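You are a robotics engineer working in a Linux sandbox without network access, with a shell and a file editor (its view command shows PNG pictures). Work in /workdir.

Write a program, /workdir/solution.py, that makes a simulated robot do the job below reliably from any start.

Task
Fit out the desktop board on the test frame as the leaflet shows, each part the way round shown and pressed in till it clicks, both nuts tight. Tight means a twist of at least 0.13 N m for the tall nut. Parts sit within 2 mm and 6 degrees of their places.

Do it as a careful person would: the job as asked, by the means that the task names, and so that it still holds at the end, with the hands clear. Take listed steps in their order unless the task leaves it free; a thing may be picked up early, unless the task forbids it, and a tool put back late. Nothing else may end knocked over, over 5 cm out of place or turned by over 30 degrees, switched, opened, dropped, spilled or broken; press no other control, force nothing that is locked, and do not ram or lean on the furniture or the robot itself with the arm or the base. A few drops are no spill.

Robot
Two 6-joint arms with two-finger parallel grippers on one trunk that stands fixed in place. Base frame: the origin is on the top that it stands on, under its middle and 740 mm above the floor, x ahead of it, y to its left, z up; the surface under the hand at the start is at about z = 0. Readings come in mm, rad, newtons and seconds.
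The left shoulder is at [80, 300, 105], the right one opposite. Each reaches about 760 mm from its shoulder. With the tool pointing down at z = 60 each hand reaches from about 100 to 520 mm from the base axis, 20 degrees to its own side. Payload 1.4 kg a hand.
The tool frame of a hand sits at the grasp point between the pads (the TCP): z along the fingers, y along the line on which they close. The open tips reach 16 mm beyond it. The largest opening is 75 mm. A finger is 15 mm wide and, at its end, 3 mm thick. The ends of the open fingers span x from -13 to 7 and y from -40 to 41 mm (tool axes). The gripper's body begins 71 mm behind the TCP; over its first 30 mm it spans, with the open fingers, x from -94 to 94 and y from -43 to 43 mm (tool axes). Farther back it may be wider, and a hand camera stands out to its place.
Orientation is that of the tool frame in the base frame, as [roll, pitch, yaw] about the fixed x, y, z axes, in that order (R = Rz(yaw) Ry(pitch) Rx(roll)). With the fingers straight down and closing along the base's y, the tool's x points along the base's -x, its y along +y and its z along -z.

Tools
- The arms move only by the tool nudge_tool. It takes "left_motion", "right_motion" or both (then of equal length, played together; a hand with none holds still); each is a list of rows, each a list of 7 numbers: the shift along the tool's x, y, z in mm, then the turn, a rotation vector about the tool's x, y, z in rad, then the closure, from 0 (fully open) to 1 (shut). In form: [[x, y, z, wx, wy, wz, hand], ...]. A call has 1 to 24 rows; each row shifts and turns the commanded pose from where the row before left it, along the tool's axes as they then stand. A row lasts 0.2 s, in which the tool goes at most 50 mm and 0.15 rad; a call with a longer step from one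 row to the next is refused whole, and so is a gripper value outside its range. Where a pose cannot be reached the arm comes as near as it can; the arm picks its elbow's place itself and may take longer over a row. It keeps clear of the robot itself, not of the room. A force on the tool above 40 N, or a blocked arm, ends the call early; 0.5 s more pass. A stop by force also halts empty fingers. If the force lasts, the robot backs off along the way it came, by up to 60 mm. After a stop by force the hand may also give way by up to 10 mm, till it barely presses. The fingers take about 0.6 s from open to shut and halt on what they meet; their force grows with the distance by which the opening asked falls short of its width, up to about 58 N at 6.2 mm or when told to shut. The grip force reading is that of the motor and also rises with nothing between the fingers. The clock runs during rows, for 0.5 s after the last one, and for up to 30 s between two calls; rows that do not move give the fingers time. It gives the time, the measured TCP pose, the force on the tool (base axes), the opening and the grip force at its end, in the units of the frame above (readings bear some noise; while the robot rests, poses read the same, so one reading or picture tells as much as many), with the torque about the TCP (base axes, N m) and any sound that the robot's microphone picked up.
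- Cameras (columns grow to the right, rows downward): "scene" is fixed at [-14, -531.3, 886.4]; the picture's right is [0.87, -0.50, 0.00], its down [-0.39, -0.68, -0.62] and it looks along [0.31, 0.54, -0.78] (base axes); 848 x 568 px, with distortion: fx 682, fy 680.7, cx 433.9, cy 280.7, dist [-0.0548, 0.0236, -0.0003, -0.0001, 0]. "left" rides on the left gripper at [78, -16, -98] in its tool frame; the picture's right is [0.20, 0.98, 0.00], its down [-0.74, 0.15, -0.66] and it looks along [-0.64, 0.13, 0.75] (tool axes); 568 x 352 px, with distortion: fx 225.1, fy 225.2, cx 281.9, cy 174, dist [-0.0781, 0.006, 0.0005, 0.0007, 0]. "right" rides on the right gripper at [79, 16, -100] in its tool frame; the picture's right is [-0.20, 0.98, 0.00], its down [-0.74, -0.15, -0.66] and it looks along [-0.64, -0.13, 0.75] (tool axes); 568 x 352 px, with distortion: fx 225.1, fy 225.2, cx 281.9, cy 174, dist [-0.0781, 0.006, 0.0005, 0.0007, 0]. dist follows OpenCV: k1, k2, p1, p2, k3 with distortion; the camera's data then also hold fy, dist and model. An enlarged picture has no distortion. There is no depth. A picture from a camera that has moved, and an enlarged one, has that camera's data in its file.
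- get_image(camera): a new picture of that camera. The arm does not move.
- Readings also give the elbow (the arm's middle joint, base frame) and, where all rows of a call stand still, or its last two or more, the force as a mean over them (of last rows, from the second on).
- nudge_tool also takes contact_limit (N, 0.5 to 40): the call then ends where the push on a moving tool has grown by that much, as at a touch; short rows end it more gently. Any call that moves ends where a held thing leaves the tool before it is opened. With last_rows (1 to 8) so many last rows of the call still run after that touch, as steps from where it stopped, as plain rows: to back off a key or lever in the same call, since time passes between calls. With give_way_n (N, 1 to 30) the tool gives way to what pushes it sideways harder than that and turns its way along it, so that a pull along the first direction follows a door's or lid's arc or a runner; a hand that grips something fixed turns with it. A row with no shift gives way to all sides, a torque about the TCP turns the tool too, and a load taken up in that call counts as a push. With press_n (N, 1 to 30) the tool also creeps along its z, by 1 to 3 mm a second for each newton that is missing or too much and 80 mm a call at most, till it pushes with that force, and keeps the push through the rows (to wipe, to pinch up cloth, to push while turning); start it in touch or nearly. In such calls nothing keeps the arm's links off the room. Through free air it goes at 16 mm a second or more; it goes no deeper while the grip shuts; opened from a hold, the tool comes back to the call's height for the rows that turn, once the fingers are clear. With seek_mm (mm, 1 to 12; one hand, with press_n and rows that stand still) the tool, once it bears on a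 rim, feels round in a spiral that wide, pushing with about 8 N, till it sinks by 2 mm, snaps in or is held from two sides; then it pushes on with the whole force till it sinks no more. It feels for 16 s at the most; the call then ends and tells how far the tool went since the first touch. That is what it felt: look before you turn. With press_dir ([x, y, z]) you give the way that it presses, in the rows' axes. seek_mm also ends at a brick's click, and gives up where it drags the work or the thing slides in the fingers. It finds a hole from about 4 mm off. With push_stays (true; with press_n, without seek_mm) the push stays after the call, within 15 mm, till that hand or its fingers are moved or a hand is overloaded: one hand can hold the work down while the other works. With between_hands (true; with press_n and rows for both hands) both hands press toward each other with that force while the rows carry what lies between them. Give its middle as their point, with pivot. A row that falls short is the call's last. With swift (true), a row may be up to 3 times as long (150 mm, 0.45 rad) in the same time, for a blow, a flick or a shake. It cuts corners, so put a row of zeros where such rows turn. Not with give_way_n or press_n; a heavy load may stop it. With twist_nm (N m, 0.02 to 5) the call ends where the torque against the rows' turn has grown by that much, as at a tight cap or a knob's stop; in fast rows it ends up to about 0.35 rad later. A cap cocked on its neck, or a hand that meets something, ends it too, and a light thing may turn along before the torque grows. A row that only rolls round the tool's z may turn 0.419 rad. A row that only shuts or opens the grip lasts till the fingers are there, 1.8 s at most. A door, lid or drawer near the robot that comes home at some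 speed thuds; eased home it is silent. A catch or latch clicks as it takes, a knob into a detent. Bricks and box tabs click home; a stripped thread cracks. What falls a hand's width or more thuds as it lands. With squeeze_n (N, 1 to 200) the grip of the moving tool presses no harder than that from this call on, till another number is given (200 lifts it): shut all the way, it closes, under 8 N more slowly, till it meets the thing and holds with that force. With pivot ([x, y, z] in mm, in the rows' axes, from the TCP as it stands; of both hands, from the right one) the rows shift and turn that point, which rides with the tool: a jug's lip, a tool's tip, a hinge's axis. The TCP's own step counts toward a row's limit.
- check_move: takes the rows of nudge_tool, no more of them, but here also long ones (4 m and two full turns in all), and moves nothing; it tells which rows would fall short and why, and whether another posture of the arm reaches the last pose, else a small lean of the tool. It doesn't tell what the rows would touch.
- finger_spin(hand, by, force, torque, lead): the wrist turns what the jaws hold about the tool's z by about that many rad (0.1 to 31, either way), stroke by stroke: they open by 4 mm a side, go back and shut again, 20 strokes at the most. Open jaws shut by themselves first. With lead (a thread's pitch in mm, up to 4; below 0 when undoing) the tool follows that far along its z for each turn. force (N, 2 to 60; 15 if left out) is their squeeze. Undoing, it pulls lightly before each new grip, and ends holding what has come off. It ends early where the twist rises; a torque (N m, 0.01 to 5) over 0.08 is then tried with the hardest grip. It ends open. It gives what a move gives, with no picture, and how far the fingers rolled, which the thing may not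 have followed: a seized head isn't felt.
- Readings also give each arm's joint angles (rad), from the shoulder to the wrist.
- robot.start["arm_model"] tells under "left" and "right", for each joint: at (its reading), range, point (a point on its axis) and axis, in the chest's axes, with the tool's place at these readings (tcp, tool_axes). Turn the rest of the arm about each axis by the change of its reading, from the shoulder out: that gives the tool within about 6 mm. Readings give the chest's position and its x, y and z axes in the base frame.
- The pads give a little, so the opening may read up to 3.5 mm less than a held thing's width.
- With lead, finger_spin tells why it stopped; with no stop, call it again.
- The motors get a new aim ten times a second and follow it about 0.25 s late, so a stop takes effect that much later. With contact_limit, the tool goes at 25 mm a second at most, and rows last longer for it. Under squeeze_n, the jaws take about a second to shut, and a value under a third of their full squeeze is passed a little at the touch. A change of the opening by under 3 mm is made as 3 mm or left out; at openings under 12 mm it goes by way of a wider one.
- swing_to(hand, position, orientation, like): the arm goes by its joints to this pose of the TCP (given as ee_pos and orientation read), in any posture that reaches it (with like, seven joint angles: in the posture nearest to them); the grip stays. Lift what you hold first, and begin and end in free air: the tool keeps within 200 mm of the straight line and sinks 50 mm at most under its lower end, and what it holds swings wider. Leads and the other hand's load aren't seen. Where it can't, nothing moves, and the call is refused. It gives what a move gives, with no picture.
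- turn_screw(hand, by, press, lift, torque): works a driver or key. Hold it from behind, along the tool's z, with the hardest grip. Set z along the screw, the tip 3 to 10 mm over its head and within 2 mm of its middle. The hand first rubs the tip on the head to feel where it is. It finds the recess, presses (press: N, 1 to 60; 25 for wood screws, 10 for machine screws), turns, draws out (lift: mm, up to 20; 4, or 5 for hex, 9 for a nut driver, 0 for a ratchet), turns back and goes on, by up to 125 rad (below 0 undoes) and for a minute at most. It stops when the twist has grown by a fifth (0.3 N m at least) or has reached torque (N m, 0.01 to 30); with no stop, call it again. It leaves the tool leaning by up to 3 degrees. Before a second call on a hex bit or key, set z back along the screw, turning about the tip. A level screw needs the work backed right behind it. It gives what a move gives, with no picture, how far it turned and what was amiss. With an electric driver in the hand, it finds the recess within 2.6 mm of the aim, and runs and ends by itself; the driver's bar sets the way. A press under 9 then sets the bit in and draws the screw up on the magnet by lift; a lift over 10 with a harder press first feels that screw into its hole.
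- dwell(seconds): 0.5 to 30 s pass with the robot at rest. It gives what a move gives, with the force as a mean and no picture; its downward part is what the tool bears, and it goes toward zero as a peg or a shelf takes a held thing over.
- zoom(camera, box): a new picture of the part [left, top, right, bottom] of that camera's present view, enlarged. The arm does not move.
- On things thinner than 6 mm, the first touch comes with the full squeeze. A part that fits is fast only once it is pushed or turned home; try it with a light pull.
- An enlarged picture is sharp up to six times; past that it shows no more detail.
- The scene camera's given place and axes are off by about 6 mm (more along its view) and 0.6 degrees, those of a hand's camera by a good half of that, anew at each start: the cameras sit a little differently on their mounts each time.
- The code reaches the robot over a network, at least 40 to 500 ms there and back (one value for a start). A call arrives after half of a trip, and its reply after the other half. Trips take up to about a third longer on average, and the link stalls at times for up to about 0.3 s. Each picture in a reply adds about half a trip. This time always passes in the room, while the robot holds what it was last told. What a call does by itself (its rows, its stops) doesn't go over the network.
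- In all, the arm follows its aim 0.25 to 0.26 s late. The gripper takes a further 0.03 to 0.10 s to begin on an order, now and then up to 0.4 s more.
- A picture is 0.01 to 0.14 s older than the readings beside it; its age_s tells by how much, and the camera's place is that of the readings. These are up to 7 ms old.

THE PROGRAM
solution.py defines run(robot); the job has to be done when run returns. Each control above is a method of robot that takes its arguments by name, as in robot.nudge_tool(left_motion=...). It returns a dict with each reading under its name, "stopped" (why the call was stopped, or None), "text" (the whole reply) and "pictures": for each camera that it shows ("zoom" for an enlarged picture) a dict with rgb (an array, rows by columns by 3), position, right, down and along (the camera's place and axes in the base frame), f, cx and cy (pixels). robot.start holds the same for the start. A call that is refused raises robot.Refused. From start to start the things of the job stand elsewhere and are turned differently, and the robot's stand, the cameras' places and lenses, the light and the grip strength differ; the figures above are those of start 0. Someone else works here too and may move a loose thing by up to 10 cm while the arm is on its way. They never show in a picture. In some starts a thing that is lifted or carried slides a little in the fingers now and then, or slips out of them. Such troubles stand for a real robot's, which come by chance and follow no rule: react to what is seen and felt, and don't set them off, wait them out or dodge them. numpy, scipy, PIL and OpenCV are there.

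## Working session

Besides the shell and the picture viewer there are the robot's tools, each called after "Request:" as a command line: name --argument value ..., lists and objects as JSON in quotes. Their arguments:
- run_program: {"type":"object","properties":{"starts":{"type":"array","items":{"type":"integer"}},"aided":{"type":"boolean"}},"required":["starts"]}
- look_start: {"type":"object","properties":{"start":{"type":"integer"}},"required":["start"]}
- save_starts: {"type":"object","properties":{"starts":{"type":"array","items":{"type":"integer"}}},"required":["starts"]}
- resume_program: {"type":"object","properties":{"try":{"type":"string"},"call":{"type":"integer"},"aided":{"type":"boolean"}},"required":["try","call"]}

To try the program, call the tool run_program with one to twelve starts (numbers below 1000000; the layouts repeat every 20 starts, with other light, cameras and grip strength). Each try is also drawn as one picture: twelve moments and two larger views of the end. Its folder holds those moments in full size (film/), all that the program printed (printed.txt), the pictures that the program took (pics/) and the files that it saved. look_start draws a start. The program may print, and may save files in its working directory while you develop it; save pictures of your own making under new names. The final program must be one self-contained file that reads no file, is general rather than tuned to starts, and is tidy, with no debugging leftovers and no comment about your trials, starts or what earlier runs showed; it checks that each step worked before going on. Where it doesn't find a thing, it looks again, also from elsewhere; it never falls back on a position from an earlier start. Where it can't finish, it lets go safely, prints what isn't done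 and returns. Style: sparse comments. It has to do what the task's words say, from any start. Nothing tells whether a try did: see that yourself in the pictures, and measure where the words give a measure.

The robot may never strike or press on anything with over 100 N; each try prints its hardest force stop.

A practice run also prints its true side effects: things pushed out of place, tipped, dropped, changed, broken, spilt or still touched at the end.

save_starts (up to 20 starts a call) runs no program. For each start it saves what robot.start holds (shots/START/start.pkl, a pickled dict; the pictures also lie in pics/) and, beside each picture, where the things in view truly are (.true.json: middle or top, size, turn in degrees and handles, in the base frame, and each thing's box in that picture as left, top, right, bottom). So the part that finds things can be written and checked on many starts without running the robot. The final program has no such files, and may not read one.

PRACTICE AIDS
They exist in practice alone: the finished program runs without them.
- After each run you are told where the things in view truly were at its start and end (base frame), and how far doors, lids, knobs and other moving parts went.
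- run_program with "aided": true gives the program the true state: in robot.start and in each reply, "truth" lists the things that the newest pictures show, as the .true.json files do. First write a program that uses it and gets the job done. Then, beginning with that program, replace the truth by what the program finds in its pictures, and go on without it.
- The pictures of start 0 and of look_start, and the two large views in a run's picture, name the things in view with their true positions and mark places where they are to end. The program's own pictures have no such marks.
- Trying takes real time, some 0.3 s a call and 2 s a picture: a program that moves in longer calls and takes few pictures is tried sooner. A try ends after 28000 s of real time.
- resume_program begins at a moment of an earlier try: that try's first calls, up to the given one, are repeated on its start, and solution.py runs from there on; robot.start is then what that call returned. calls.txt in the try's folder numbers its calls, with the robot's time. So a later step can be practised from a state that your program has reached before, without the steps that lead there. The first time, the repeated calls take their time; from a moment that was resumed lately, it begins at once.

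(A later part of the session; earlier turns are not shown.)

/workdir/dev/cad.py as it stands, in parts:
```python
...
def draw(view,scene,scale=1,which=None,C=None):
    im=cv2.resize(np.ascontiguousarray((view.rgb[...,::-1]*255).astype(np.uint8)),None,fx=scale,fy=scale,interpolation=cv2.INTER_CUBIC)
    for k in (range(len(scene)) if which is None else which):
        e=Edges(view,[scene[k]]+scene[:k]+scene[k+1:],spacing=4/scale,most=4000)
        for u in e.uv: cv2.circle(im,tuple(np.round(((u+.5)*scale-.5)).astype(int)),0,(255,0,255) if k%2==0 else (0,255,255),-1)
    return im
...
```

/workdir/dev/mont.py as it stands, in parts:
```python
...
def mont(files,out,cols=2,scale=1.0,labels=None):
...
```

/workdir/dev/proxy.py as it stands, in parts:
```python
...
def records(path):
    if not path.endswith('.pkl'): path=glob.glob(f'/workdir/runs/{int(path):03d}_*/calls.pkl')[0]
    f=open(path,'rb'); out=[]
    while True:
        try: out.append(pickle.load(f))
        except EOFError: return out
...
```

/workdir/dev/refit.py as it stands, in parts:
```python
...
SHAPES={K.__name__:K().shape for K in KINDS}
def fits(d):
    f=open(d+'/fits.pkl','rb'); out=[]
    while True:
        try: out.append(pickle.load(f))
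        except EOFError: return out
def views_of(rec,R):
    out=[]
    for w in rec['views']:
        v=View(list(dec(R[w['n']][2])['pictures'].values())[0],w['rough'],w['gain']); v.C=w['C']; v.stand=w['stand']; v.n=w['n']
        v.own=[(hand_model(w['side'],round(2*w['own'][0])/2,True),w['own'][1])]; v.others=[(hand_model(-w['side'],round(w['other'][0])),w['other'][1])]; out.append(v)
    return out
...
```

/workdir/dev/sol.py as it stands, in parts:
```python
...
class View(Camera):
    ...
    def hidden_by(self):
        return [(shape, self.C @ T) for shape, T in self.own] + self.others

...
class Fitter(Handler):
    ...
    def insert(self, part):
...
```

View /tmp/a.png

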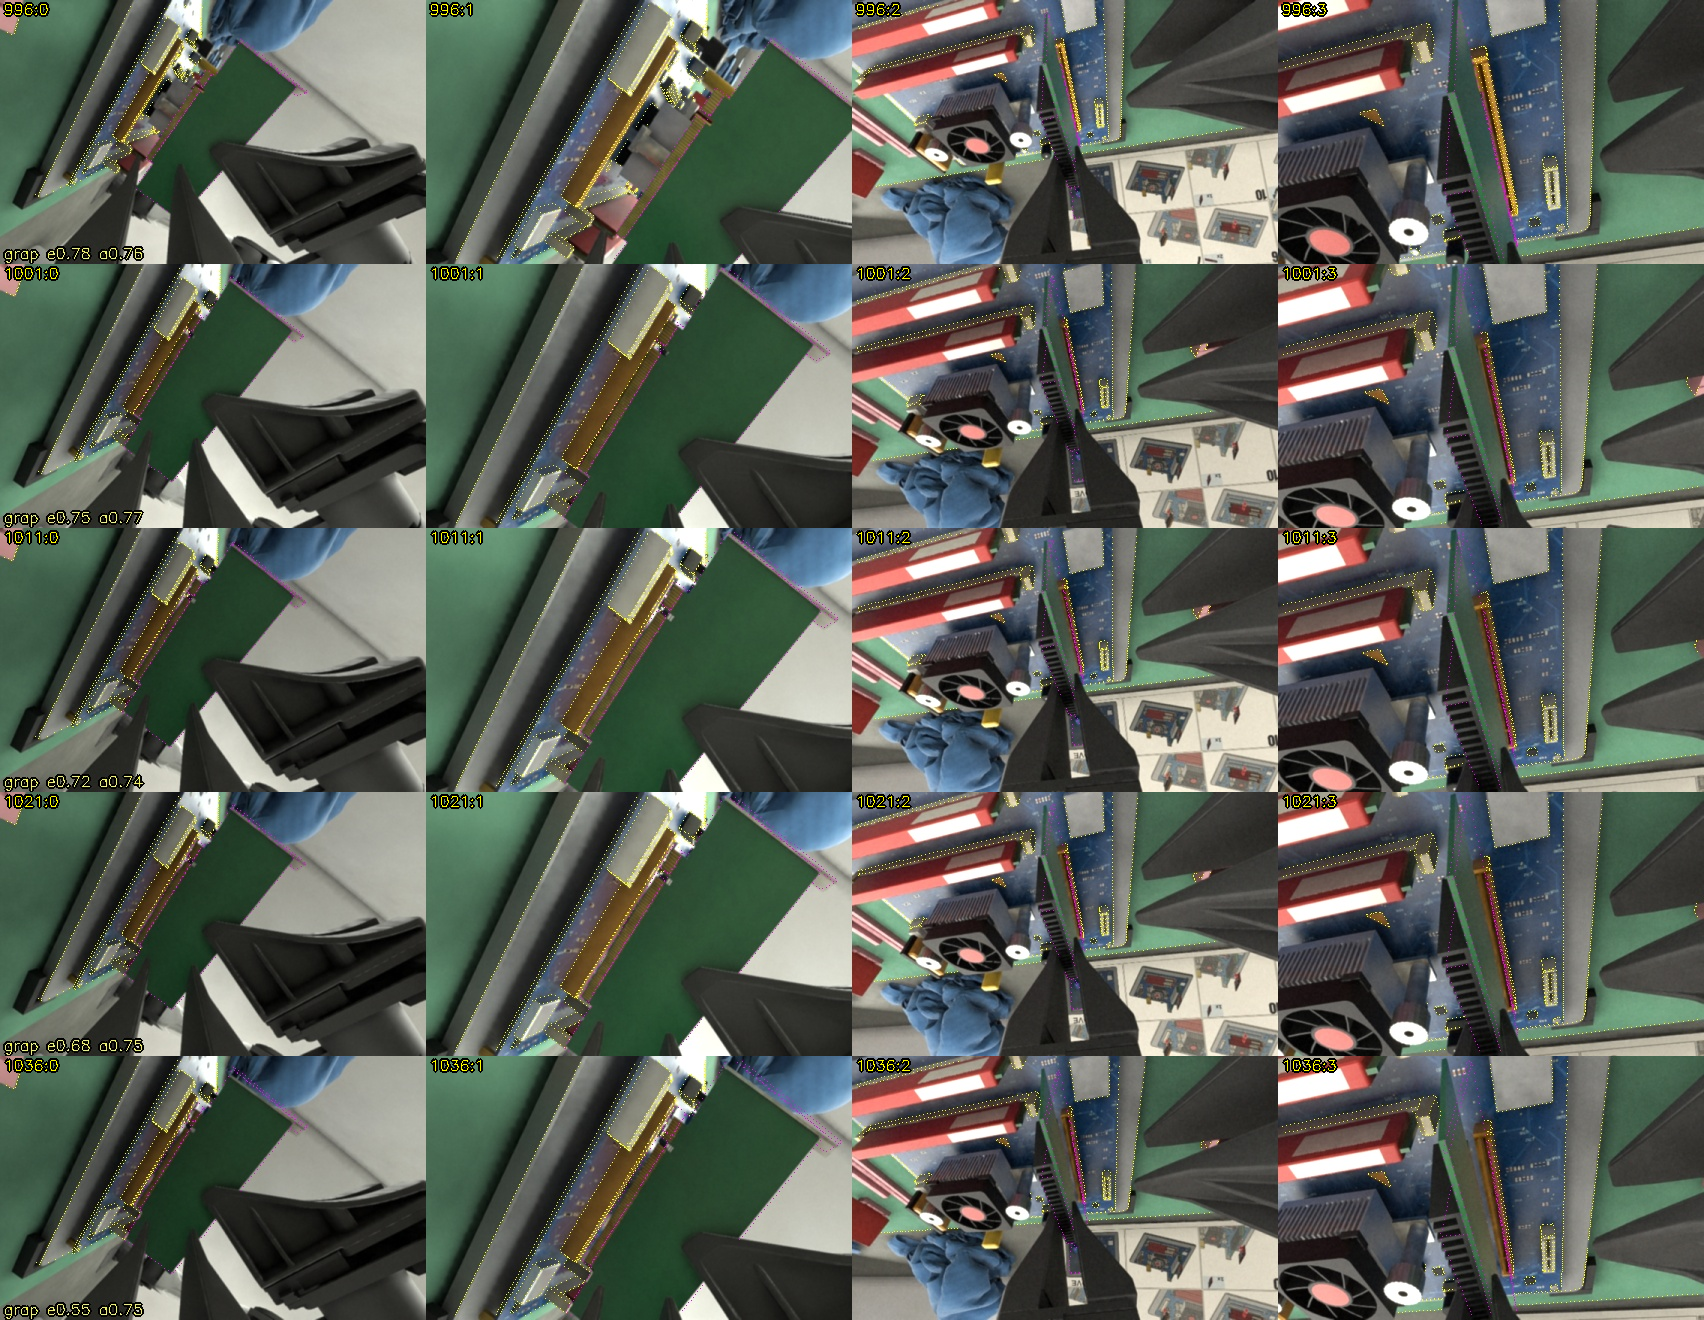

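```bash
cd /workdir; cat src/d_vision.py; cat dev/views.py dev/refit.py /tmp/t10.py
```

```text
# ---------------------------------------------------------------- vision

POSE_NOISE = np.repeat([0.4, 0.002], 3)


def shading(normals):
    return 0.68 + 0.32 * normals[:, 2:]


class Camera:
    """A pinhole camera at pose C."""

    def __init__(self, C, f, size=(568, 352), c=None):
        self.C, self.f, self.size = C, f, np.array(size, float)
        self.c = self.size / 2 if c is None else np.array(c, float)

    def pixels(self, P):
        return P[..., :2] / np.maximum(P[..., 2:], 1.0) * self.f + self.c

    def project(self, P):
        return self.pixels(app(inv(self.C), P))

    def inside(self, uv, margin=0.0):
        return np.all((uv >= margin) & (uv <= self.size - 1 - margin), -1)

    def cast(self, uv, scene):
        """For each pixel the depth, the index in the scene, the colour and the normal of what it shows."""
        rays = np.c_[(uv - self.c) / self.f, np.ones(len(uv))]
        depth, which = np.full(len(uv), 1e5), np.full(len(uv), -1)
        colour, normal = np.full((len(uv), 3), np.nan), np.zeros((len(uv), 3))
        if not len(uv):
            return depth, which, colour, normal
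        first, last = uv.min(0), uv.max(0)
        for k, (shape, T) in enumerate(scene):
            M = inv(self.C) @ T
            P = app(M, shape.V)
            corners = self.pixels(P)
            low, high = np.minimum.reduceat(corners, shape.starts), np.maximum.reduceat(corners, shape.starts)
            shown = np.all((low <= last) & (high >= first), 1) & (np.maximum.reduceat(P[:, 2], shape.starts) > 1)
            N = shape.N @ M[:3, :3].T
            D = shape.D + N @ M[:3, 3]
            for s in np.flatnonzero(shown):
                f0, f1 = shape.spans[s][2:]
                i = np.flatnonzero((uv[:, 0] >= low[s, 0]) & (uv[:, 0] <= high[s, 0])
                                   & (uv[:, 1] >= low[s, 1]) & (uv[:, 1] <= high[s, 1]))
                if not len(i):
                    continue
                slope = rays[i] @ N[f0:f1].T
                t = D[f0:f1] / np.where(slope == 0, 1e-12, slope)
                entry = np.where(slope < 0, t, -1e9)
                face, near = entry.argmax(1), entry.max(1)
                hit = (near <= np.where(slope >= 0, t, 1e9).min(1)) & (near > 0) & (near < depth[i] + 1e-4)
                i, face = i[hit], face[hit] + f0
                depth[i], which[i], colour[i] = near[hit], k, shape.colours[face]
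                normal[i] = shape.N[face] @ T[:3, :3].T
        return depth, which, colour * shading(normal), normal


class View(Camera):
    """An undistorted picture. Views of one stand share the error of their pose, whose spread is doubt."""

    def __init__(self, picture, C, gain=1.0):
        rgb = np.ascontiguousarray(picture["rgb"])
        super().__init__(C, float(picture["f"]), rgb.shape[1::-1], (picture["cx"], picture["cy"]))
        if picture.get("dist") is not None:
            K = np.array([[self.f, 0, self.c[0]], [0, self.f, self.c[1]], [0, 0, 1]])
            rgb = cv2.undistort(rgb, K, np.array(picture["dist"], float))
        self.rgb = cv2.GaussianBlur(rgb.astype(np.float32) * np.float32(gain / 255), (0, 0), 0.7)
        self.stand, self.doubt, self.rough = object(), np.diag(POSE_NOISE * 1.5), C
        self.own, self.others = [], []

    def hidden_by(self):
        return [(shape, self.C @ T) for shape, T in self.own] + self.others

    def read(self, uv):
        uv = np.asarray(uv, np.float32)
        flat = uv.reshape(-1, 2)
        padded = np.resize(flat, (len(flat) // 512 + 1, 512, 2))
        out = cv2.remap(self.rgb, padded, None, cv2.INTER_LINEAR, borderMode=cv2.BORDER_REPLICATE)
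        return out.reshape(-1, 3)[:len(flat)].reshape(*uv.shape[:-1], 3)


class Edges:
    """Points on the visible edges of the first thing in a scene, and the picture's edges near them."""

    def __init__(self, view, scene, spacing=5.0, most=900):
        shape, T = scene[0]
        self.view, M = view, inv(view.C) @ T
        front = (shape.N @ inv(M)[:3, 3] > shape.D)[shape.faces].sum(1)
        P = app(M, shape.V)
        e = np.flatnonzero((front > 0) & ~(shape.smooth & (front == 2)) & (P[shape.E, 2].min(1) > 20))
        ends = view.pixels(P)[shape.E[e]]
        run = ends[:, 1] - ends[:, 0]
        length = np.linalg.norm(run, axis=1)
        count = np.minimum(length / spacing + np.arange(len(e)) * 0.618 % 1, 600).astype(int)
        k = np.repeat(np.arange(len(e)), count)
        t = (np.arange(len(k)) - np.repeat(np.cumsum(count) - count, count) + 0.5) / count[k]
        ab = shape.E[e[k]]
        X = shape.V[ab[:, 0]] * (1 - t[:, None]) + shape.V[ab[:, 1]] * t[:, None]
        Q = app(M, X)
        uv, n = view.pixels(Q), run[k][:, ::-1] * [1, -1] / length[k, None]
        i = np.flatnonzero(view.inside(uv, 4))
        if len(i) > 2 * most:
            i = i[np.linspace(0, len(i) - 1, 2 * most).astype(int)]
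        m = len(i)
        depth, which, colour, normal = view.cast(np.vstack([uv[i], uv[i] + 1.2 * n[i], uv[i] - 1.2 * n[i]]), scene)
        z, a, b = Q[i, 2], slice(m, 2 * m), slice(2 * m, 3 * m)
        contrast = colour[a] - colour[b]
        strength = np.nan_to_num(np.linalg.norm(contrast, axis=1), nan=0.25)
        crease = np.sum(normal[a] * normal[b], 1) < 0.85
        jump = abs(depth[a] - depth[b]) > 2.5
        covered = ((which[a] > 0) & (depth[a] < z - 2)) | ((which[b] > 0) & (depth[b] < z - 2))
        keep = (depth[:m] > z - 0.15) & ~covered & ((which[a] == 0) | (which[b] == 0))
        keep &= (strength > 0.03) | crease | jump
        i = i[keep]
        self.X, self.uv, self.n, self.ends, self.t = X[i], uv[i], n[i], ab[i], t[i]
        self.contrast = np.nan_to_num(contrast[keep]) * (not shape.shiny)
        self.weight = np.clip(0.25 + 2.5 * strength[keep], 0, 1)
        self.scale = view.f / max(float(np.median(z)) if m else 1e3, 1.0)

    def rate(self, g, i=slice(None)):
        """How well colour gradients g (points by candidates by 3) pass for these edges, from 0 to 1."""
        size = np.linalg.norm(g, axis=-1) + 1e-6
        want = np.linalg.norm(self.contrast[i], axis=1)[:, None] + 1e-6
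        agree = np.einsum("ikc,ic->ik", g, self.contrast[i]) / size / want
        sure = np.clip((want - 0.1) / 0.3, 0, 0.9)
        return size / (size + 0.03 + 0.08 * want) * (1 - sure + sure * np.clip(agree, 0, 1))

    def search(self, reach):
        reach = int(np.clip(np.ceil(reach), 3, 80))
        s = np.arange(-reach - 2, reach + 3.0)
        line, along = self.uv[:, None] + s[:, None] * self.n[:, None], self.n[:, None, ::-1] * [1.3, -1.3]
        profile = (self.view.read(line - along) + self.view.read(line) + self.view.read(line + along)) / 3
        g = profile[:, 2:] - profile[:, :-2]
        size = np.linalg.norm(g, axis=2)
        a, b, c = size[:, :-2], size[:, 1:-1], size[:, 2:]
        score = np.where((b > a) & (b >= c) & (b > 0.018) & self.view.inside(line[:, 2:-2], 1),
                         self.rate(g[:, 1:-1]), 0)
        offset = s[2:-2] + np.clip(0.5 * (a - c) / np.minimum(a - 2 * b + c, -1e-9), -0.5, 0.5)
        best = np.argsort(-score * np.exp(-0.5 * (offset / reach) ** 2), 1)[:, :4]
        self.score = np.take_along_axis(score, best, 1)
        self.aims = np.sum(self.uv * self.n, 1)[:, None] + np.take_along_axis(offset, best, 1)
        return self

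    def pull(self, M, blur):
        """Weighted misfits in pixels at the camera-from-thing pose M, and their slopes for a small step of M."""
        Q = app(M, self.X)
        miss = np.sum(self.view.pixels(Q) * self.n, 1)[:, None] - self.aims
        like = self.score ** 2 * np.exp(-0.5 * (miss / blur) ** 2)
        total = like.sum(1)
        g = np.c_[self.n, -np.sum(self.n * Q[:, :2], 1) / Q[:, 2]] * (self.view.f / Q[:, 2:]) @ M[:3, :3]
        return (np.sum(like * miss, 1) / (total + 1e-12), self.weight * total / (total + 0.04),
                np.c_[g, np.cross(self.X, g)])

    def match(self, M, blur=1.3):
        """The weight of the points that lie on an edge of the picture, and that of all."""
        miss = np.sum(self.view.pixels(app(M, self.X)) * self.n, 1)[:, None] - self.aims
        hit = np.max(np.minimum(self.score / 0.55, 1) * np.exp(-0.5 * (miss / blur) ** 2), 1, initial=0)
        return np.array([hit @ self.weight, self.weight.sum()])

    def slide(self, reach):
        """The shift in the picture, of up to reach pixels, that puts most points on edges."""
        if len(self.X) < 10:
            return np.zeros(2)
        i = np.linspace(0, len(self.X) - 1, min(len(self.X), 260)).astype(int)
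        stride = max(1.0, reach / 16)
        grid = np.arange(-reach, reach + 0.1, stride)
        moves = np.stack(np.meshgrid(grid, grid), -1).reshape(-1, 2)
        at, n = self.uv[i, None] + moves, self.n[i, None] * max(1.0, 0.7 * stride)
        fit = self.rate(self.view.read(at + n) - self.view.read(at - n), i) * self.view.inside(at)
        total = self.weight[i] @ fit ** 2
        return moves[np.argmax(total * (1 - 0.06 * np.sum(moves ** 2, 1) / reach ** 2))]


def solve(edges, relative, x, blurs):
    """Gauss-Newton: the values x, of unit spread, for which relative(x) lays the edges on the pictures."""
    for blur in blurs:
        now = relative(x)
        moved = np.array([relative(x + 1e-4 * d) for d in np.eye(len(x))])
        H, b = np.eye(len(x)), x.copy()
        for k, (e, M) in enumerate(zip(edges, now)):
            if len(e.X):
                D = inv(M) @ moved[:, k]
                px = max(blur * e.scale, 0.9)
                miss, weight, J = e.pull(M, px)
                J = J @ np.c_[D[:, :3, 3], D[:, 2, 1], D[:, 0, 2], D[:, 1, 0]].T / 1e-4
                weight = weight / (1.2 + 0.6 * px) ** 2
                H, b = H + J.T @ (J * weight[:, None]), b + J.T @ (miss * weight)
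        x = x - np.linalg.solve(H, b)
    return x, np.linalg.inv(H)


def stages(start, end=0.25):
    """Blurs in mm, from coarse to fine."""
    return np.geomspace(max(start, end), end, 2 + int(np.log(max(start / end, 1)) / np.log(1.9)))


def share(matches):
    hit, total = np.sum([np.zeros(2), *matches], 0)
    return hit / (total + 3)


def fit_camera(view, doubt, blur, scene):
    """Moves a view so that the fixtures lie on its picture. Gives the share of edges met, and the covariance."""
    start, x = view.C, np.zeros(6)
    for b in stages(blur, 0.3):
        edges = Edges(view, [(FIXTURES, HERE)] + scene + view.hidden_by())
        x, covariance = solve([edges.search(2.5 * b * edges.scale)], lambda x: [inv(start @ step(doubt @ x))], x,
                              [b, b, 0.8 * b, 0.6 * b])
        view.C = start @ step(doubt @ x)
    return share([edges.match(inv(view.C))]), doubt @ covariance @ doubt.T


def greenness(rgb):
    return np.log((rgb[..., 1] + 0.02) / (np.maximum(rgb[..., 0], rgb[..., 2]) + 0.02))


def plane(low, high, cell, z):
    x, y = np.meshgrid(*(np.arange(a, b, cell) for a, b in zip(low, high)), indexing="ij")
    return np.stack([x, y, np.broadcast_to(z, x.shape)], -1)


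def find_mat(view):
    """Where the green mat with the test frame on it seems to lie, as a level pose."""
    cell, span = 4.0, np.array([200, 300])
    P = plane(-span - 220, span + 220, cell, MAT_Z)
    uv = view.project(P)
    seen = np.clip((greenness(view.read(uv)) - 0.07) / 0.04, -1, 1) * view.inside(uv)
    best = []
    for yaw in np.radians(np.arange(-18, 19, 2)):
        x, y = np.moveaxis(plane(-span, span, cell, 0) @ rz(yaw), -1, 0)[:2]
        green = (ground(x, y) == MAT_Z) & ((abs(x) > 104) | (abs(y) > 124))
        score = cv2.matchTemplate(seen.astype(np.float32), np.where(green, 1, -0.5).astype(np.float32), cv2.TM_CCORR)
        i = np.unravel_index(score.argmax(), score.shape)
        best.append((score[i], yaw, *(np.array(i) * cell - 220)))
    _, yaw, x, y = max(best)
    return pose(rz(yaw), (x, y, 0))
from dbg import *
import os
class Stub:
    class Refused(Exception): pass
    def __init__(s,rep): s.rep=rep
    def zoom(s,**k): return s.rep
    get_image=zoom
def job_at(run,n):
    d=f'/workdir/runs/{run}'; cp=max(f for f in glob.glob(d+'/cp/*.pkl') if int(f[-8:-4])<=n)
    r=pickle.load(open(cp,'rb')); r.current=None; r.__dict__.setdefault('mishaps',[])
    if os.path.exists(d+'/first.pkl'): r.first_views=pickle.load(open(d+'/first.pkl','rb'))
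    for p in r.things:
        p.shape=Shape(type(p).solids,p.shiny); p.__dict__.setdefault('planted',p.done); p.__dict__.setdefault('clicks',0)
    return r,records(d+'/calls.pkl')
def views(r,R,a,b,register=True):
    V=[]
    for n in range(1,b+1):
        name,k,rep=R[n]
        if 'left_ee_pos' in rep:
            for arm in r.arms: arm.take(rep)
        if n>=a and name in('zoom','get_image'):
            arm=getattr(r,k['camera']); arm.fix=HERE; r.robot=Stub(dec(rep)); v=r.snap(arm,k.get('box')); v.n=n
            v.ok=r.register(arm,v) if register else None; V.append(v)
    return V
def state(run,n):
    d=f'/workdir/runs/{run}'; r=pickle.load(open(f'{d}/tr/{n:04d}.pkl','rb'))
    for p in r.things: p.shape=Shape(type(p).solids,p.shiny)
    return r
def upgrade(r):
    for a in r.arms: a.__dict__.setdefault('shunned',[])
    for p in r.things:
        p.__dict__.setdefault('pushes',0); p.__dict__.setdefault('source',p.T if p.holder else None)
        if p.grip is not None and not hasattr(p.grip,'empty'): p.grip.empty=p.grip.plain.empty=0.7*p.grip.least-2
    return r
_state=state
def state(run,n): return upgrade(_state(run,n))
"""refit(builder, kind, runs): bundle-fit a parametric part model to logged fits"""
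import sys; sys.path.insert(0,'/workdir/dev')
from hooks import *
import cad
from cad import P
SHAPES={K.__name__:K().shape for K in KINDS}
def fits(d):
    f=open(d+'/fits.pkl','rb'); out=[]
    while True:
        try: out.append(pickle.load(f))
        except EOFError: return out
def views_of(rec,R):
    out=[]
    for w in rec['views']:
        v=View(list(dec(R[w['n']][2])['pictures'].values())[0],w['rough'],w['gain']); v.C=w['C']; v.stand=w['stand']; v.n=w['n']
        v.own=[(hand_model(w['side'],round(2*w['own'][0])/2,True),w['own'][1])]; v.others=[(hand_model(-w['side'],round(w['other'][0])),w['other'][1])]; out.append(v)
    return out
def load(runs,kind,keep=lambda r:True):
    out=[]
    for run in runs:
        for d in sorted(glob.glob(f'/workdir/runs/{run}*')):
            if not os.path.exists(d+'/fits.pkl'): continue
            F=[r for r in fits(d) if r['part']==kind and keep(r)]
            if F:
                R=records(d+'/calls.pkl')
                for r in F: r['V']=views_of(r,R); r['S']=[(TABLE,HERE)]+[(SHAPES[k],T) for k,T in r['scene']]; r['dir']=d; out.append(r)
    return out
def refit(builder,recs,shiny=False,blurs=(1,.8,.6,.5,.4,.3,.3,.25,.25,.2,.2),fixed=(),show=8,sig=1.0,size=(380,235)):
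    bodies={};cams={};pairs=[]
    for i,r in enumerate(recs):
        bodies[i]=[builder,r['T'],[1.5,1.5,1.5,.05,.05,.05],r['T']]
        for v in r['V']:
            cams[i,v.stand]=[v.C,v.C,(.7,.003)]; pairs.append((v,(i,v.stand),i,[(FIXTURES,HERE)]+r['S']+v.hidden_by()))
    cad.bundle(bodies,cams,pairs,blurs,par_sig=sig,fixed=fixed,shiny=shiny)
    sh=Shape(builder())
    if show: mont([crop(v,sh,bodies[b][1],occ[1:],size=size,which=(0,)) for v,c,b,occ in pairs[::len(pairs)//show or 1][:show]],'/tmp/a.png',4 if size[0]<400 else 2,1)
    return bodies
def reinit(builder,recs,shiny=False,offs=((0,0,0),(0,0,2.5),(0,0,-2.5),(0,0,5))):
    sh=Shape(builder(),shiny)
    for r in recs:
        for v in r['V']: v.rough=v.C.copy(); v.doubt=np.diag(np.repeat([.5,.002],3))
        F=[Fit(sh,r['T']@shift(o),np.diag(np.repeat([2,.04],3)),r['V'],r['S'],1.5) for o in offs]
        f=max(F,key=lambda f:f.edges); print(f"{r['n']}:{r['e']:.2f}>{f.edges:.2f}",f1(tw(inv(r['T'])@f.T)[:3]),end=' '); r['T']=f.T
        for v in r['V']: v.C=v.rough
    print()
def sides(builder,recs,b,seat,dirs,shiny=False,size=(568,351),cols=2):
    sh=Shape(builder(),shiny); T=[]
    for i,r in enumerate(recs):
        if len(r['V'])>2 and seat: print(r['n'],f1(tw(inv(shift(seat))@b[i][1])),end=' ')
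        for v in r['V']:
            y=inv(b[i][1])[:3]@v.C[:,3]; T.append((unit(y),v.f/norm(y),v,i))
    out=[]
    for d in dirs:
        _,_,v,i=max(T,key=lambda t:t[0]@unit(d)+.02*t[1]); T=[t for t in T if t[2] is not v]
        out.append(crop(v,sh,b[i][1],recs[i]['S'],size=size,which=(0,)))
    mont(out,'/tmp/a.png',cols,1)
import sys; sys.path.insert(0,'/workdir/dev')
from refit import *
kind=sys.argv[1]
for run in sys.argv[2:]:
  d=glob.glob(f'/workdir/runs/024_start{run}')[0]; R=records(d+'/calls.pkl'); out=[]
  K=[k for k in KINDS if k.__name__==kind][0]; p=K()
  for rec in fits(d):
    if rec['part']!=kind or rec['held']: continue
    p.T=rec['T']; p.seat=min((shift(s) for s in p.seats),key=lambda S:gap(S,p.T)[0])
    if gap(p.seat,p.T)[0]>12: continue
    S=[(TABLE,HERE)]+[(SHAPES[q],T) for q,T in rec['scene']]
    V=views_of(rec,R)
    for v in V: v.doubt=np.diag(np.repeat([0.4+0.6*2.5,0.002+0.003*2.5],3))
    o=p.offset(); T,sp=p.snug(); res=[]
    for T0,s in (T,sp),(p.seat,sp),(rec['T'],spread_of(T,1,2.5,.05,.05)):
        f=Fit(p.shape,T0,s,V,S,2.5,True,None,0.2); p.T=f.T; a=p.offset(); res.append(f'e{f.edges:.2f} {a[0]:.1f} {a[1]:4.1f} {np.degrees(a[2]):.1f}')
    print(run,rec['n'],len(V),f"old e{rec['e']:.2f} {o[0]:.1f} {o[1]:4.1f} {np.degrees(o[2]):.1f} |",' | '.join(res))
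```

```bash
cd /workdir; sed -n '/^class Fit/,$p' src/e_find.py; sed -n '1,/^class Fit/p' src/e_find.py | head -60
```

```text
class Fit:
    """A shape's pose T, fitted to views together with their own poses.

    With anchor, the views are also laid on the fixtures. A held shape moves with the camera of the stand rider.
    Blur makes small things seem bigger or smaller, so each stand may misjudge the shape's distance.
    """

    def __init__(self, shape, T, spread, views, scene, blur, anchor=False, rider=None, finest=0.25):
        self.shape, self.views, self.scene = shape, views, scene
        stands = {view.stand: view for view in views}
        centre = shift(shape.centre)
        rays = np.array([app(inv(view.rough) @ T, shape.centre) for view in views]) * 0.5 / shape.radius
        depths = [6 + 6 * len(stands) + list(stands).index(view.stand) for view in views]

        def poses(x):
            moves = {stand: view.rough @ step(view.doubt @ x[6 * k + 6:6 * k + 12]) @ inv(view.rough)
                     for k, (stand, view) in enumerate(stands.items())}
            part = moves.get(rider, HERE) @ T @ centre @ step(spread @ x[:6]) @ inv(centre)
            return part, [moves[view.stand] @ view.rough for view in views]

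        def relative(x):
            part, cameras = poses(x)
            back = inv(np.array(cameras))
            return np.concatenate([pose(UP, rays * x[depths, None]) @ back @ part, back][:1 + anchor])

        def settle(x):
            self.T, self.cameras = poses(x)
            for view, C in zip(views, self.cameras):
                view.C = C

        x = np.zeros(6 + 7 * len(stands))
        for b in stages(blur, finest):
            settle(x)
            edges = [Edges(view, self.stack(view), 4, 400) for view in views]
            if anchor:
                edges += [Edges(view, self.stack(view, 1), 6, 400) for view in views]
            x, covariance = solve([e.search(2.5 * b * e.scale) for e in edges], relative, x, [b, b, 0.8 * b, 0.6 * b])
        settle(x)
        matches = [e.match(M) for e, M in zip(edges, relative(x))]
        self.edges, self.anchored = share(matches[:len(views)]), share(matches[len(views):])
        self.spread = spread @ np.linalg.cholesky(covariance[:6, :6])
        self.colours = self.colour_share()
        self.quality = self.edges * self.colours ** 0.5

    def stack(self, view, first=0):
        things = [(self.shape, self.T), (FIXTURES, HERE)]
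        return [things[first], things[1 - first]] + self.scene + view.hidden_by()

    def colour_share(self):
        """How much better the shape's colours explain the pictures than what is behind it, patch by patch."""
        scores, tints = [], []
        for view in self.views:
            corners = np.clip(view.project(app(self.T, self.shape.V)), 0, view.size - 1)
            uv = np.stack(np.meshgrid(*np.linspace(corners.min(0), corners.max(0), 44).T), -1).reshape(-1, 2)
            _, which, colour, normal = view.cast(uv, self.stack(view))
            shown = (which == 0) & view.inside(uv, 2)
            rgb, behind = view.read(uv[shown]), view.cast(uv[shown], self.stack(view)[1:])[2]
            own, other = alike(rgb, colour[shown]), np.nan_to_num(alike(rgb, behind))
            scores.append(1.3 * own / (own + 0.3 + other * (1 - alike(behind, colour[shown]) ** 2).clip(0, 1)))
            tints.append(np.round((colour / shading(normal))[shown] @ [100, 1e4, 1e6]))
        _, patch, sizes = np.unique(np.concatenate(tints), return_inverse=True, return_counts=True)
        weights = (np.minimum(sizes / 8, 1) * sizes ** -0.6)[patch]
        return float(np.nan_to_num(np.concatenate(scores), nan=0.5) @ weights / (weights.sum() + 1e-9))


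class Relief:
    """Maps of edges and colours at a stack of heights over the bench, from views taken from above."""
    CELL, LAYER, BINS = 2.0, 3.0, 6
    PALETTE = np.array([GREEN, ORANGE, WHITE, STEEL, BLACK, RED, YELLOW, GOLD, BLUE], np.float32)

    def __init__(self, views, low, high):
        self.P = plane(low, high, self.CELL, 0).astype(np.float32)
        self.P[..., 2] = cv2.GaussianBlur(ground(self.P[..., 0], self.P[..., 1]), (0, 0), 6)
        self.views, self.layers = views, {}
        self.sources = [self.source(view) for view in views]

    @staticmethod
    def source(view):
        """The picture, smoothed to the maps' grain, and how much each pixel counts."""
        uv = np.stack(np.meshgrid(*(np.arange(0, n, 8.0) for n in view.size)), -1)
        rays = np.insert((uv - view.c) / view.f, 2, 1, -1) @ view.C[:3, :3].T
        steep = np.clip(-rays[..., 2] / np.linalg.norm(rays, axis=-1), 0, 1)
        clear = (view.cast(uv.reshape(-1, 2), view.hidden_by())[1] < 0).reshape(steep.shape)
        clear = cv2.erode(clear.astype(np.uint8), np.ones((3, 3)), borderValue=0)
        weight = cv2.resize((clear * steep ** 6).astype(np.float32), view.rgb.shape[1::-1])
        return np.dstack([cv2.GaussianBlur(view.rgb, (0, 0), 0.5 * view.f / (view.C[2, 3] - MAT_Z)), weight])

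    def layer(self, k):
        if k not in self.layers:
            total = np.zeros((self.BINS + len(self.PALETTE), *self.P.shape[:2]), np.float32)
            weights = np.full(self.P.shape[:2], 0.02, np.float32)
            for view, source in zip(self.views, self.sources):
                uv = view.project(self.P + k * self.LAYER * EZ).astype(np.float32)
                flat = cv2.remap(source, uv, None, cv2.INTER_LINEAR)
                j, i, m, n = cv2.boundingRect(np.uint8(flat[..., 3] > 0.02))
                if min(m, n) > 3:
                    window = np.s_[..., i:i + n, j:j + m]
                    rgb, weight = flat[i:i + n, j:j + m, :3], flat[window[1:] + (3,)]
                    total[window] += weight * np.array(self.edge_maps(rgb) + self.colour_maps(rgb))
                    weights[window] += weight
            self.layers[k] = np.uint8(255 * total / weights)
        return self.layers[k]

    def colour_maps(self, rgb):
        other = 0.3 + alike(rgb, PINK) + 0.5 * alike(rgb, MAT)
        return [1.3 * own / (own + other) for own in (alike(rgb, colour) for colour in self.PALETTE)]

    def edge_maps(self, rgb):
        sharp = np.log(rgb + 0.15)
        sharp -= 0.8 * cv2.GaussianBlur(sharp, (0, 0), 2)
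        gx, gy = (cv2.Sobel(sharp, -1, 1 - k, k, scale=0.25) for k in (1, 0))
        xx, xy, yy = (np.einsum("ijc,ijc->ij", a, b) for a, b in ((gx, gx), (gx, gy), (gy, gy)))
        total = xx + yy + 1e-9
        strength = total / (total + 0.04)
        return [strength * ((xx * c * c + 2 * xy * c * s + yy * s * s) / total) ** 3
                for c, s in rz(np.arange(self.BINS) * PI / self.BINS)[:, :2, 0].astype(np.float32)]

    def pattern(self, shape, T):
        """What a lying shape shows from above: edge points with their directions, and points with their colours."""
        size, P, tints = 4 * shape.radius + 60, [], []
        uv = plane((0, 0), (size, size), 2 + shape.radius / 6, 0)[..., :2].reshape(-1, 2)
        for lean in rx(0.45), rx(-0.45), ry(0.45), ry(-0.45), UP:
            camera = Camera(pose(lean) @ pose(DOWN, (0, 0, 2000)), 4000, (size, size))
            depth, which, colour, normal = camera.cast(uv, [(shape, T)])
            P.append(app(camera.C, np.insert((uv - camera.c) / camera.f, 2, 1, 1) * depth[:, None])[which == 0])
            tints.append(np.linalg.norm((colour / shading(normal))[which == 0, None] - self.PALETTE, axis=-1).argmin(1))
        P, tints, edges = np.vstack(P), np.concatenate(tints), Edges(camera, [(shape, T)], 3 + shape.radius / 6)
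        patches = [np.flatnonzero(tints == k) for k in np.unique(tints)]
        i = np.concatenate([i[np.linspace(0, len(i) - 1, int(1.3 * len(i) ** 0.4)).astype(int)] for i in patches])
        j = np.searchsorted(np.cumsum(edges.weight), np.linspace(0, 0.999, 70) * edges.weight.sum())
        X, n = app(T, edges.X[j]), edges.n[j] @ camera.C[:3, :2].T
        around = np.vstack([X + 5 * n, X - 5 * n])
        around = around[cKDTree(P[:, :2]).query(around[:, :2])[0] > 4][::2]
        nearest = tints[cKDTree(P).query(around)[1]]
        return X, np.arctan2(n[:, 1], n[:, 0]), P[i], tints[i] + self.BINS, around, nearest + self.BINS

    def mean(self, P, channels):
        """The mean of the maps at points P, for each place of their origin."""
        total = np.zeros(self.P.shape[:2], np.uint16)
        rows, columns = total.shape
        for (i, j, k), channel in zip(np.rint(P / [self.CELL, self.CELL, self.LAYER]).astype(int), channels):
            if abs(i) < rows and abs(j) < columns:
                total[max(-i, 0):rows - max(i, 0), max(-j, 0):columns - max(j, 0)] += self.layer(
                    max(k, 0))[channel, max(i, 0):rows - max(-i, 0), max(j, 0):columns - max(-j, 0)]
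        return total / np.float32(255 * len(P))

    def free(self, scene):
        """Where no thing of a scene lies."""
        taken = np.zeros(self.P.shape[:2], np.uint8)
        for shape, T in scene:
            V = np.int32(np.rint((app(T, shape.V) - self.P[0, 0])[:, 1::-1] / self.CELL))
            for v0, v1, *_ in shape.spans:
                cv2.fillConvexPoly(taken, cv2.convexHull(V[v0:v1]), 1)
        return taken == 0

    def guesses(self, part, allowed, count, before=None):
        """The likeliest poses of a part whose middle lies where allowed, and that an earlier relief did not show."""
        found, shape = [], part.shape
        for rest in part.rests + part.tumbles * bool(before):
            T = pose(rest, -rest @ shape.centre)
            T[2, 3] -= app(T, shape.V)[:, 2].min()
            X, directions, P, tints, around, nearest = self.pattern(shape, T)
            span = 2 * PI / (part.turns if abs(rest[2, 2]) > 0.99 else 1)
            n = int(span * np.max(np.linalg.norm(X[:, :2], axis=1)) / 4.5) + 1
            for yaw in np.arange(n) * span / n:
                bins = np.rint((directions + yaw) * self.BINS / PI).astype(int) % self.BINS
                now, *then = (r.mean(X @ rz(-yaw), bins)
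                              * (r.mean(P @ rz(-yaw), tints) - 0.6 * r.mean(around @ rz(-yaw), nearest)).clip(0)
                              for r in (self, before) if r)
                score = (now - sum(then)) * allowed
                for _ in range(3):
                    _, best, _, (j, i) = cv2.minMaxLoc(score)
                    found.append((best, pose(rz(yaw), self.P[i, j]) @ T))
                    cv2.circle(score, (j, i), 8, 0, -1)
        kept = []
        for best, T in sorted(found, key=lambda f: -f[0]):
            near = [gap(T @ shift(shape.centre), K @ shift(shape.centre)) for _, K in kept]
            near = [turn for distance, turn in near if distance < 12]
            if len(kept) < count and len(near) < 4 and min(near, default=PI) > 0.6:
                kept.append((best, T))
        return [T for _, T in kept]


def best_views(views, shape, T, scene, count):
    """The views that show a thing best."""
    P, rated = app(T, shape.cloud(shape.radius / 2)), []
    for view in views:
        Q = app(inv(view.C), P)
        uv = view.pixels(Q)
        shown = np.mean(view.inside(uv, 4) & (view.cast(uv, scene + view.hidden_by())[0] > Q[:, 2] - 4))
        if shown > 0.15:
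            rated.append((shown * view.f * (view.C[2, 3] - T[2, 3]) / norm(Q.mean(0)) ** 2, view))
    return [view for _, view in sorted(rated, key=lambda r: -r[0])[:count]]


def try_pose(shape, T, views, scene, blur=2.5, finest=0.7):
    """A fit from a rough pose, marked down where it floats or sinks into something."""
    fit = Fit(shape, T, spread_of(T, blur + 1, blur + 1, 0.25, 0.2), views, scene, blur, finest=finest)
    room = clearance(app(fit.T, shape.cloud(4)), scene + [(FIXTURES, HERE)], 20)
    grounded = np.interp(room, [-9, -5, 4, 10], [0.4, 1, 1, 0.5])
    fit.quality, fit.trust = grounded * fit.quality, grounded * fit.edges * min(1, 2 * fit.colours)
    return fit


def search(part, relief, before, scene, allowed):
    """Fits of a part in its holders and at its likeliest other places, the best first."""
    allowed = allowed * relief.free(scene[1:]) * np.where(relief.free([(HOLDERS, HERE)]), 1, 0.7).astype(np.float32)
    guesses = [pose(rz(turn), holder) for holder in part.holders for turn in (0, PI)[:1 + part.turns % 2]]
    guesses = [T for T in guesses if clearance(app(T, part.shape.centre)[None], scene[1:], 1) > 0]
    for earlier in (None, before) if before else (None,):
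        guesses += relief.guesses(part, allowed, 12 if part.shape.radius < 30 else 6, earlier)
    fits = [try_pose(part.shape, T, views, scene) for T in guesses
            if (views := best_views(relief.views, part.shape, T, scene, 3))]
    return sorted(fits, key=lambda fit: -fit.quality)


# ---------------------------------------------------------------- finding parts

def alike(rgb, colour):
    """How well pixels pass for a colour, from 0 to 1."""
    d = np.log(rgb + 0.08) - np.log(np.asarray(colour, np.float32) + 0.08)
    light = (d[..., 0] + d[..., 1] + d[..., 2]) / 3
    tint = d[..., 0] ** 2 + d[..., 1] ** 2 + d[..., 2] ** 2 - 3 * light ** 2
    vivid = np.ptp(colour, axis=-1)
    return 1 / (1 + light ** 2 / 0.2 + tint / (0.02 + 0.35 * vivid ** 2)) ** 1.5


def spread_of(T, move, lift, lean, turn):
    """The spread of a pose, along and about level and upright axes."""
    return np.kron(np.eye(2), T[:3, :3].T) * [move, move, lift, lean, lean, turn]


class Fit:
```

```bash
cd /workdir; cat > /tmp/u1.py <<'E'
import sys; sys.path.insert(0,'/workdir/dev')
from refit import *
run,n=sys.argv[1],int(sys.argv[2]); idx=[int(c) for c in sys.argv[3]]
d=glob.glob(f'/workdir/runs/{run}')[0]; R=records(d+'/calls.pkl')
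rec=[r for r in fits(d) if r['n']==n][0]; V=views_of(rec,R); S=[(TABLE,HERE)]+[(SHAPES[q],T) for q,T in rec['scene']]
ims=[]
for i in idx:
    v=V[i]; print(v.rgb.shape, v.f)
    sc=float(sys.argv[4]) if len(sys.argv)>4 else 1.5
    ims+=[draw(v,[(SHAPES[rec['part']],rec['T']),(FIXTURES,HERE)]+S+v.hidden_by(),sc,()),draw(v,[(SHAPES[rec['part']],rec['T']),(FIXTURES,HERE)]+S+v.hidden_by(),sc,(0,1))]
mont(ims,'/tmp/a.png',2,1)
E
python3 /tmp/u1.py 025_start24 1011 13
```

```text
(351, 568, 3) 435.4
(351, 568, 3) 417.6
```

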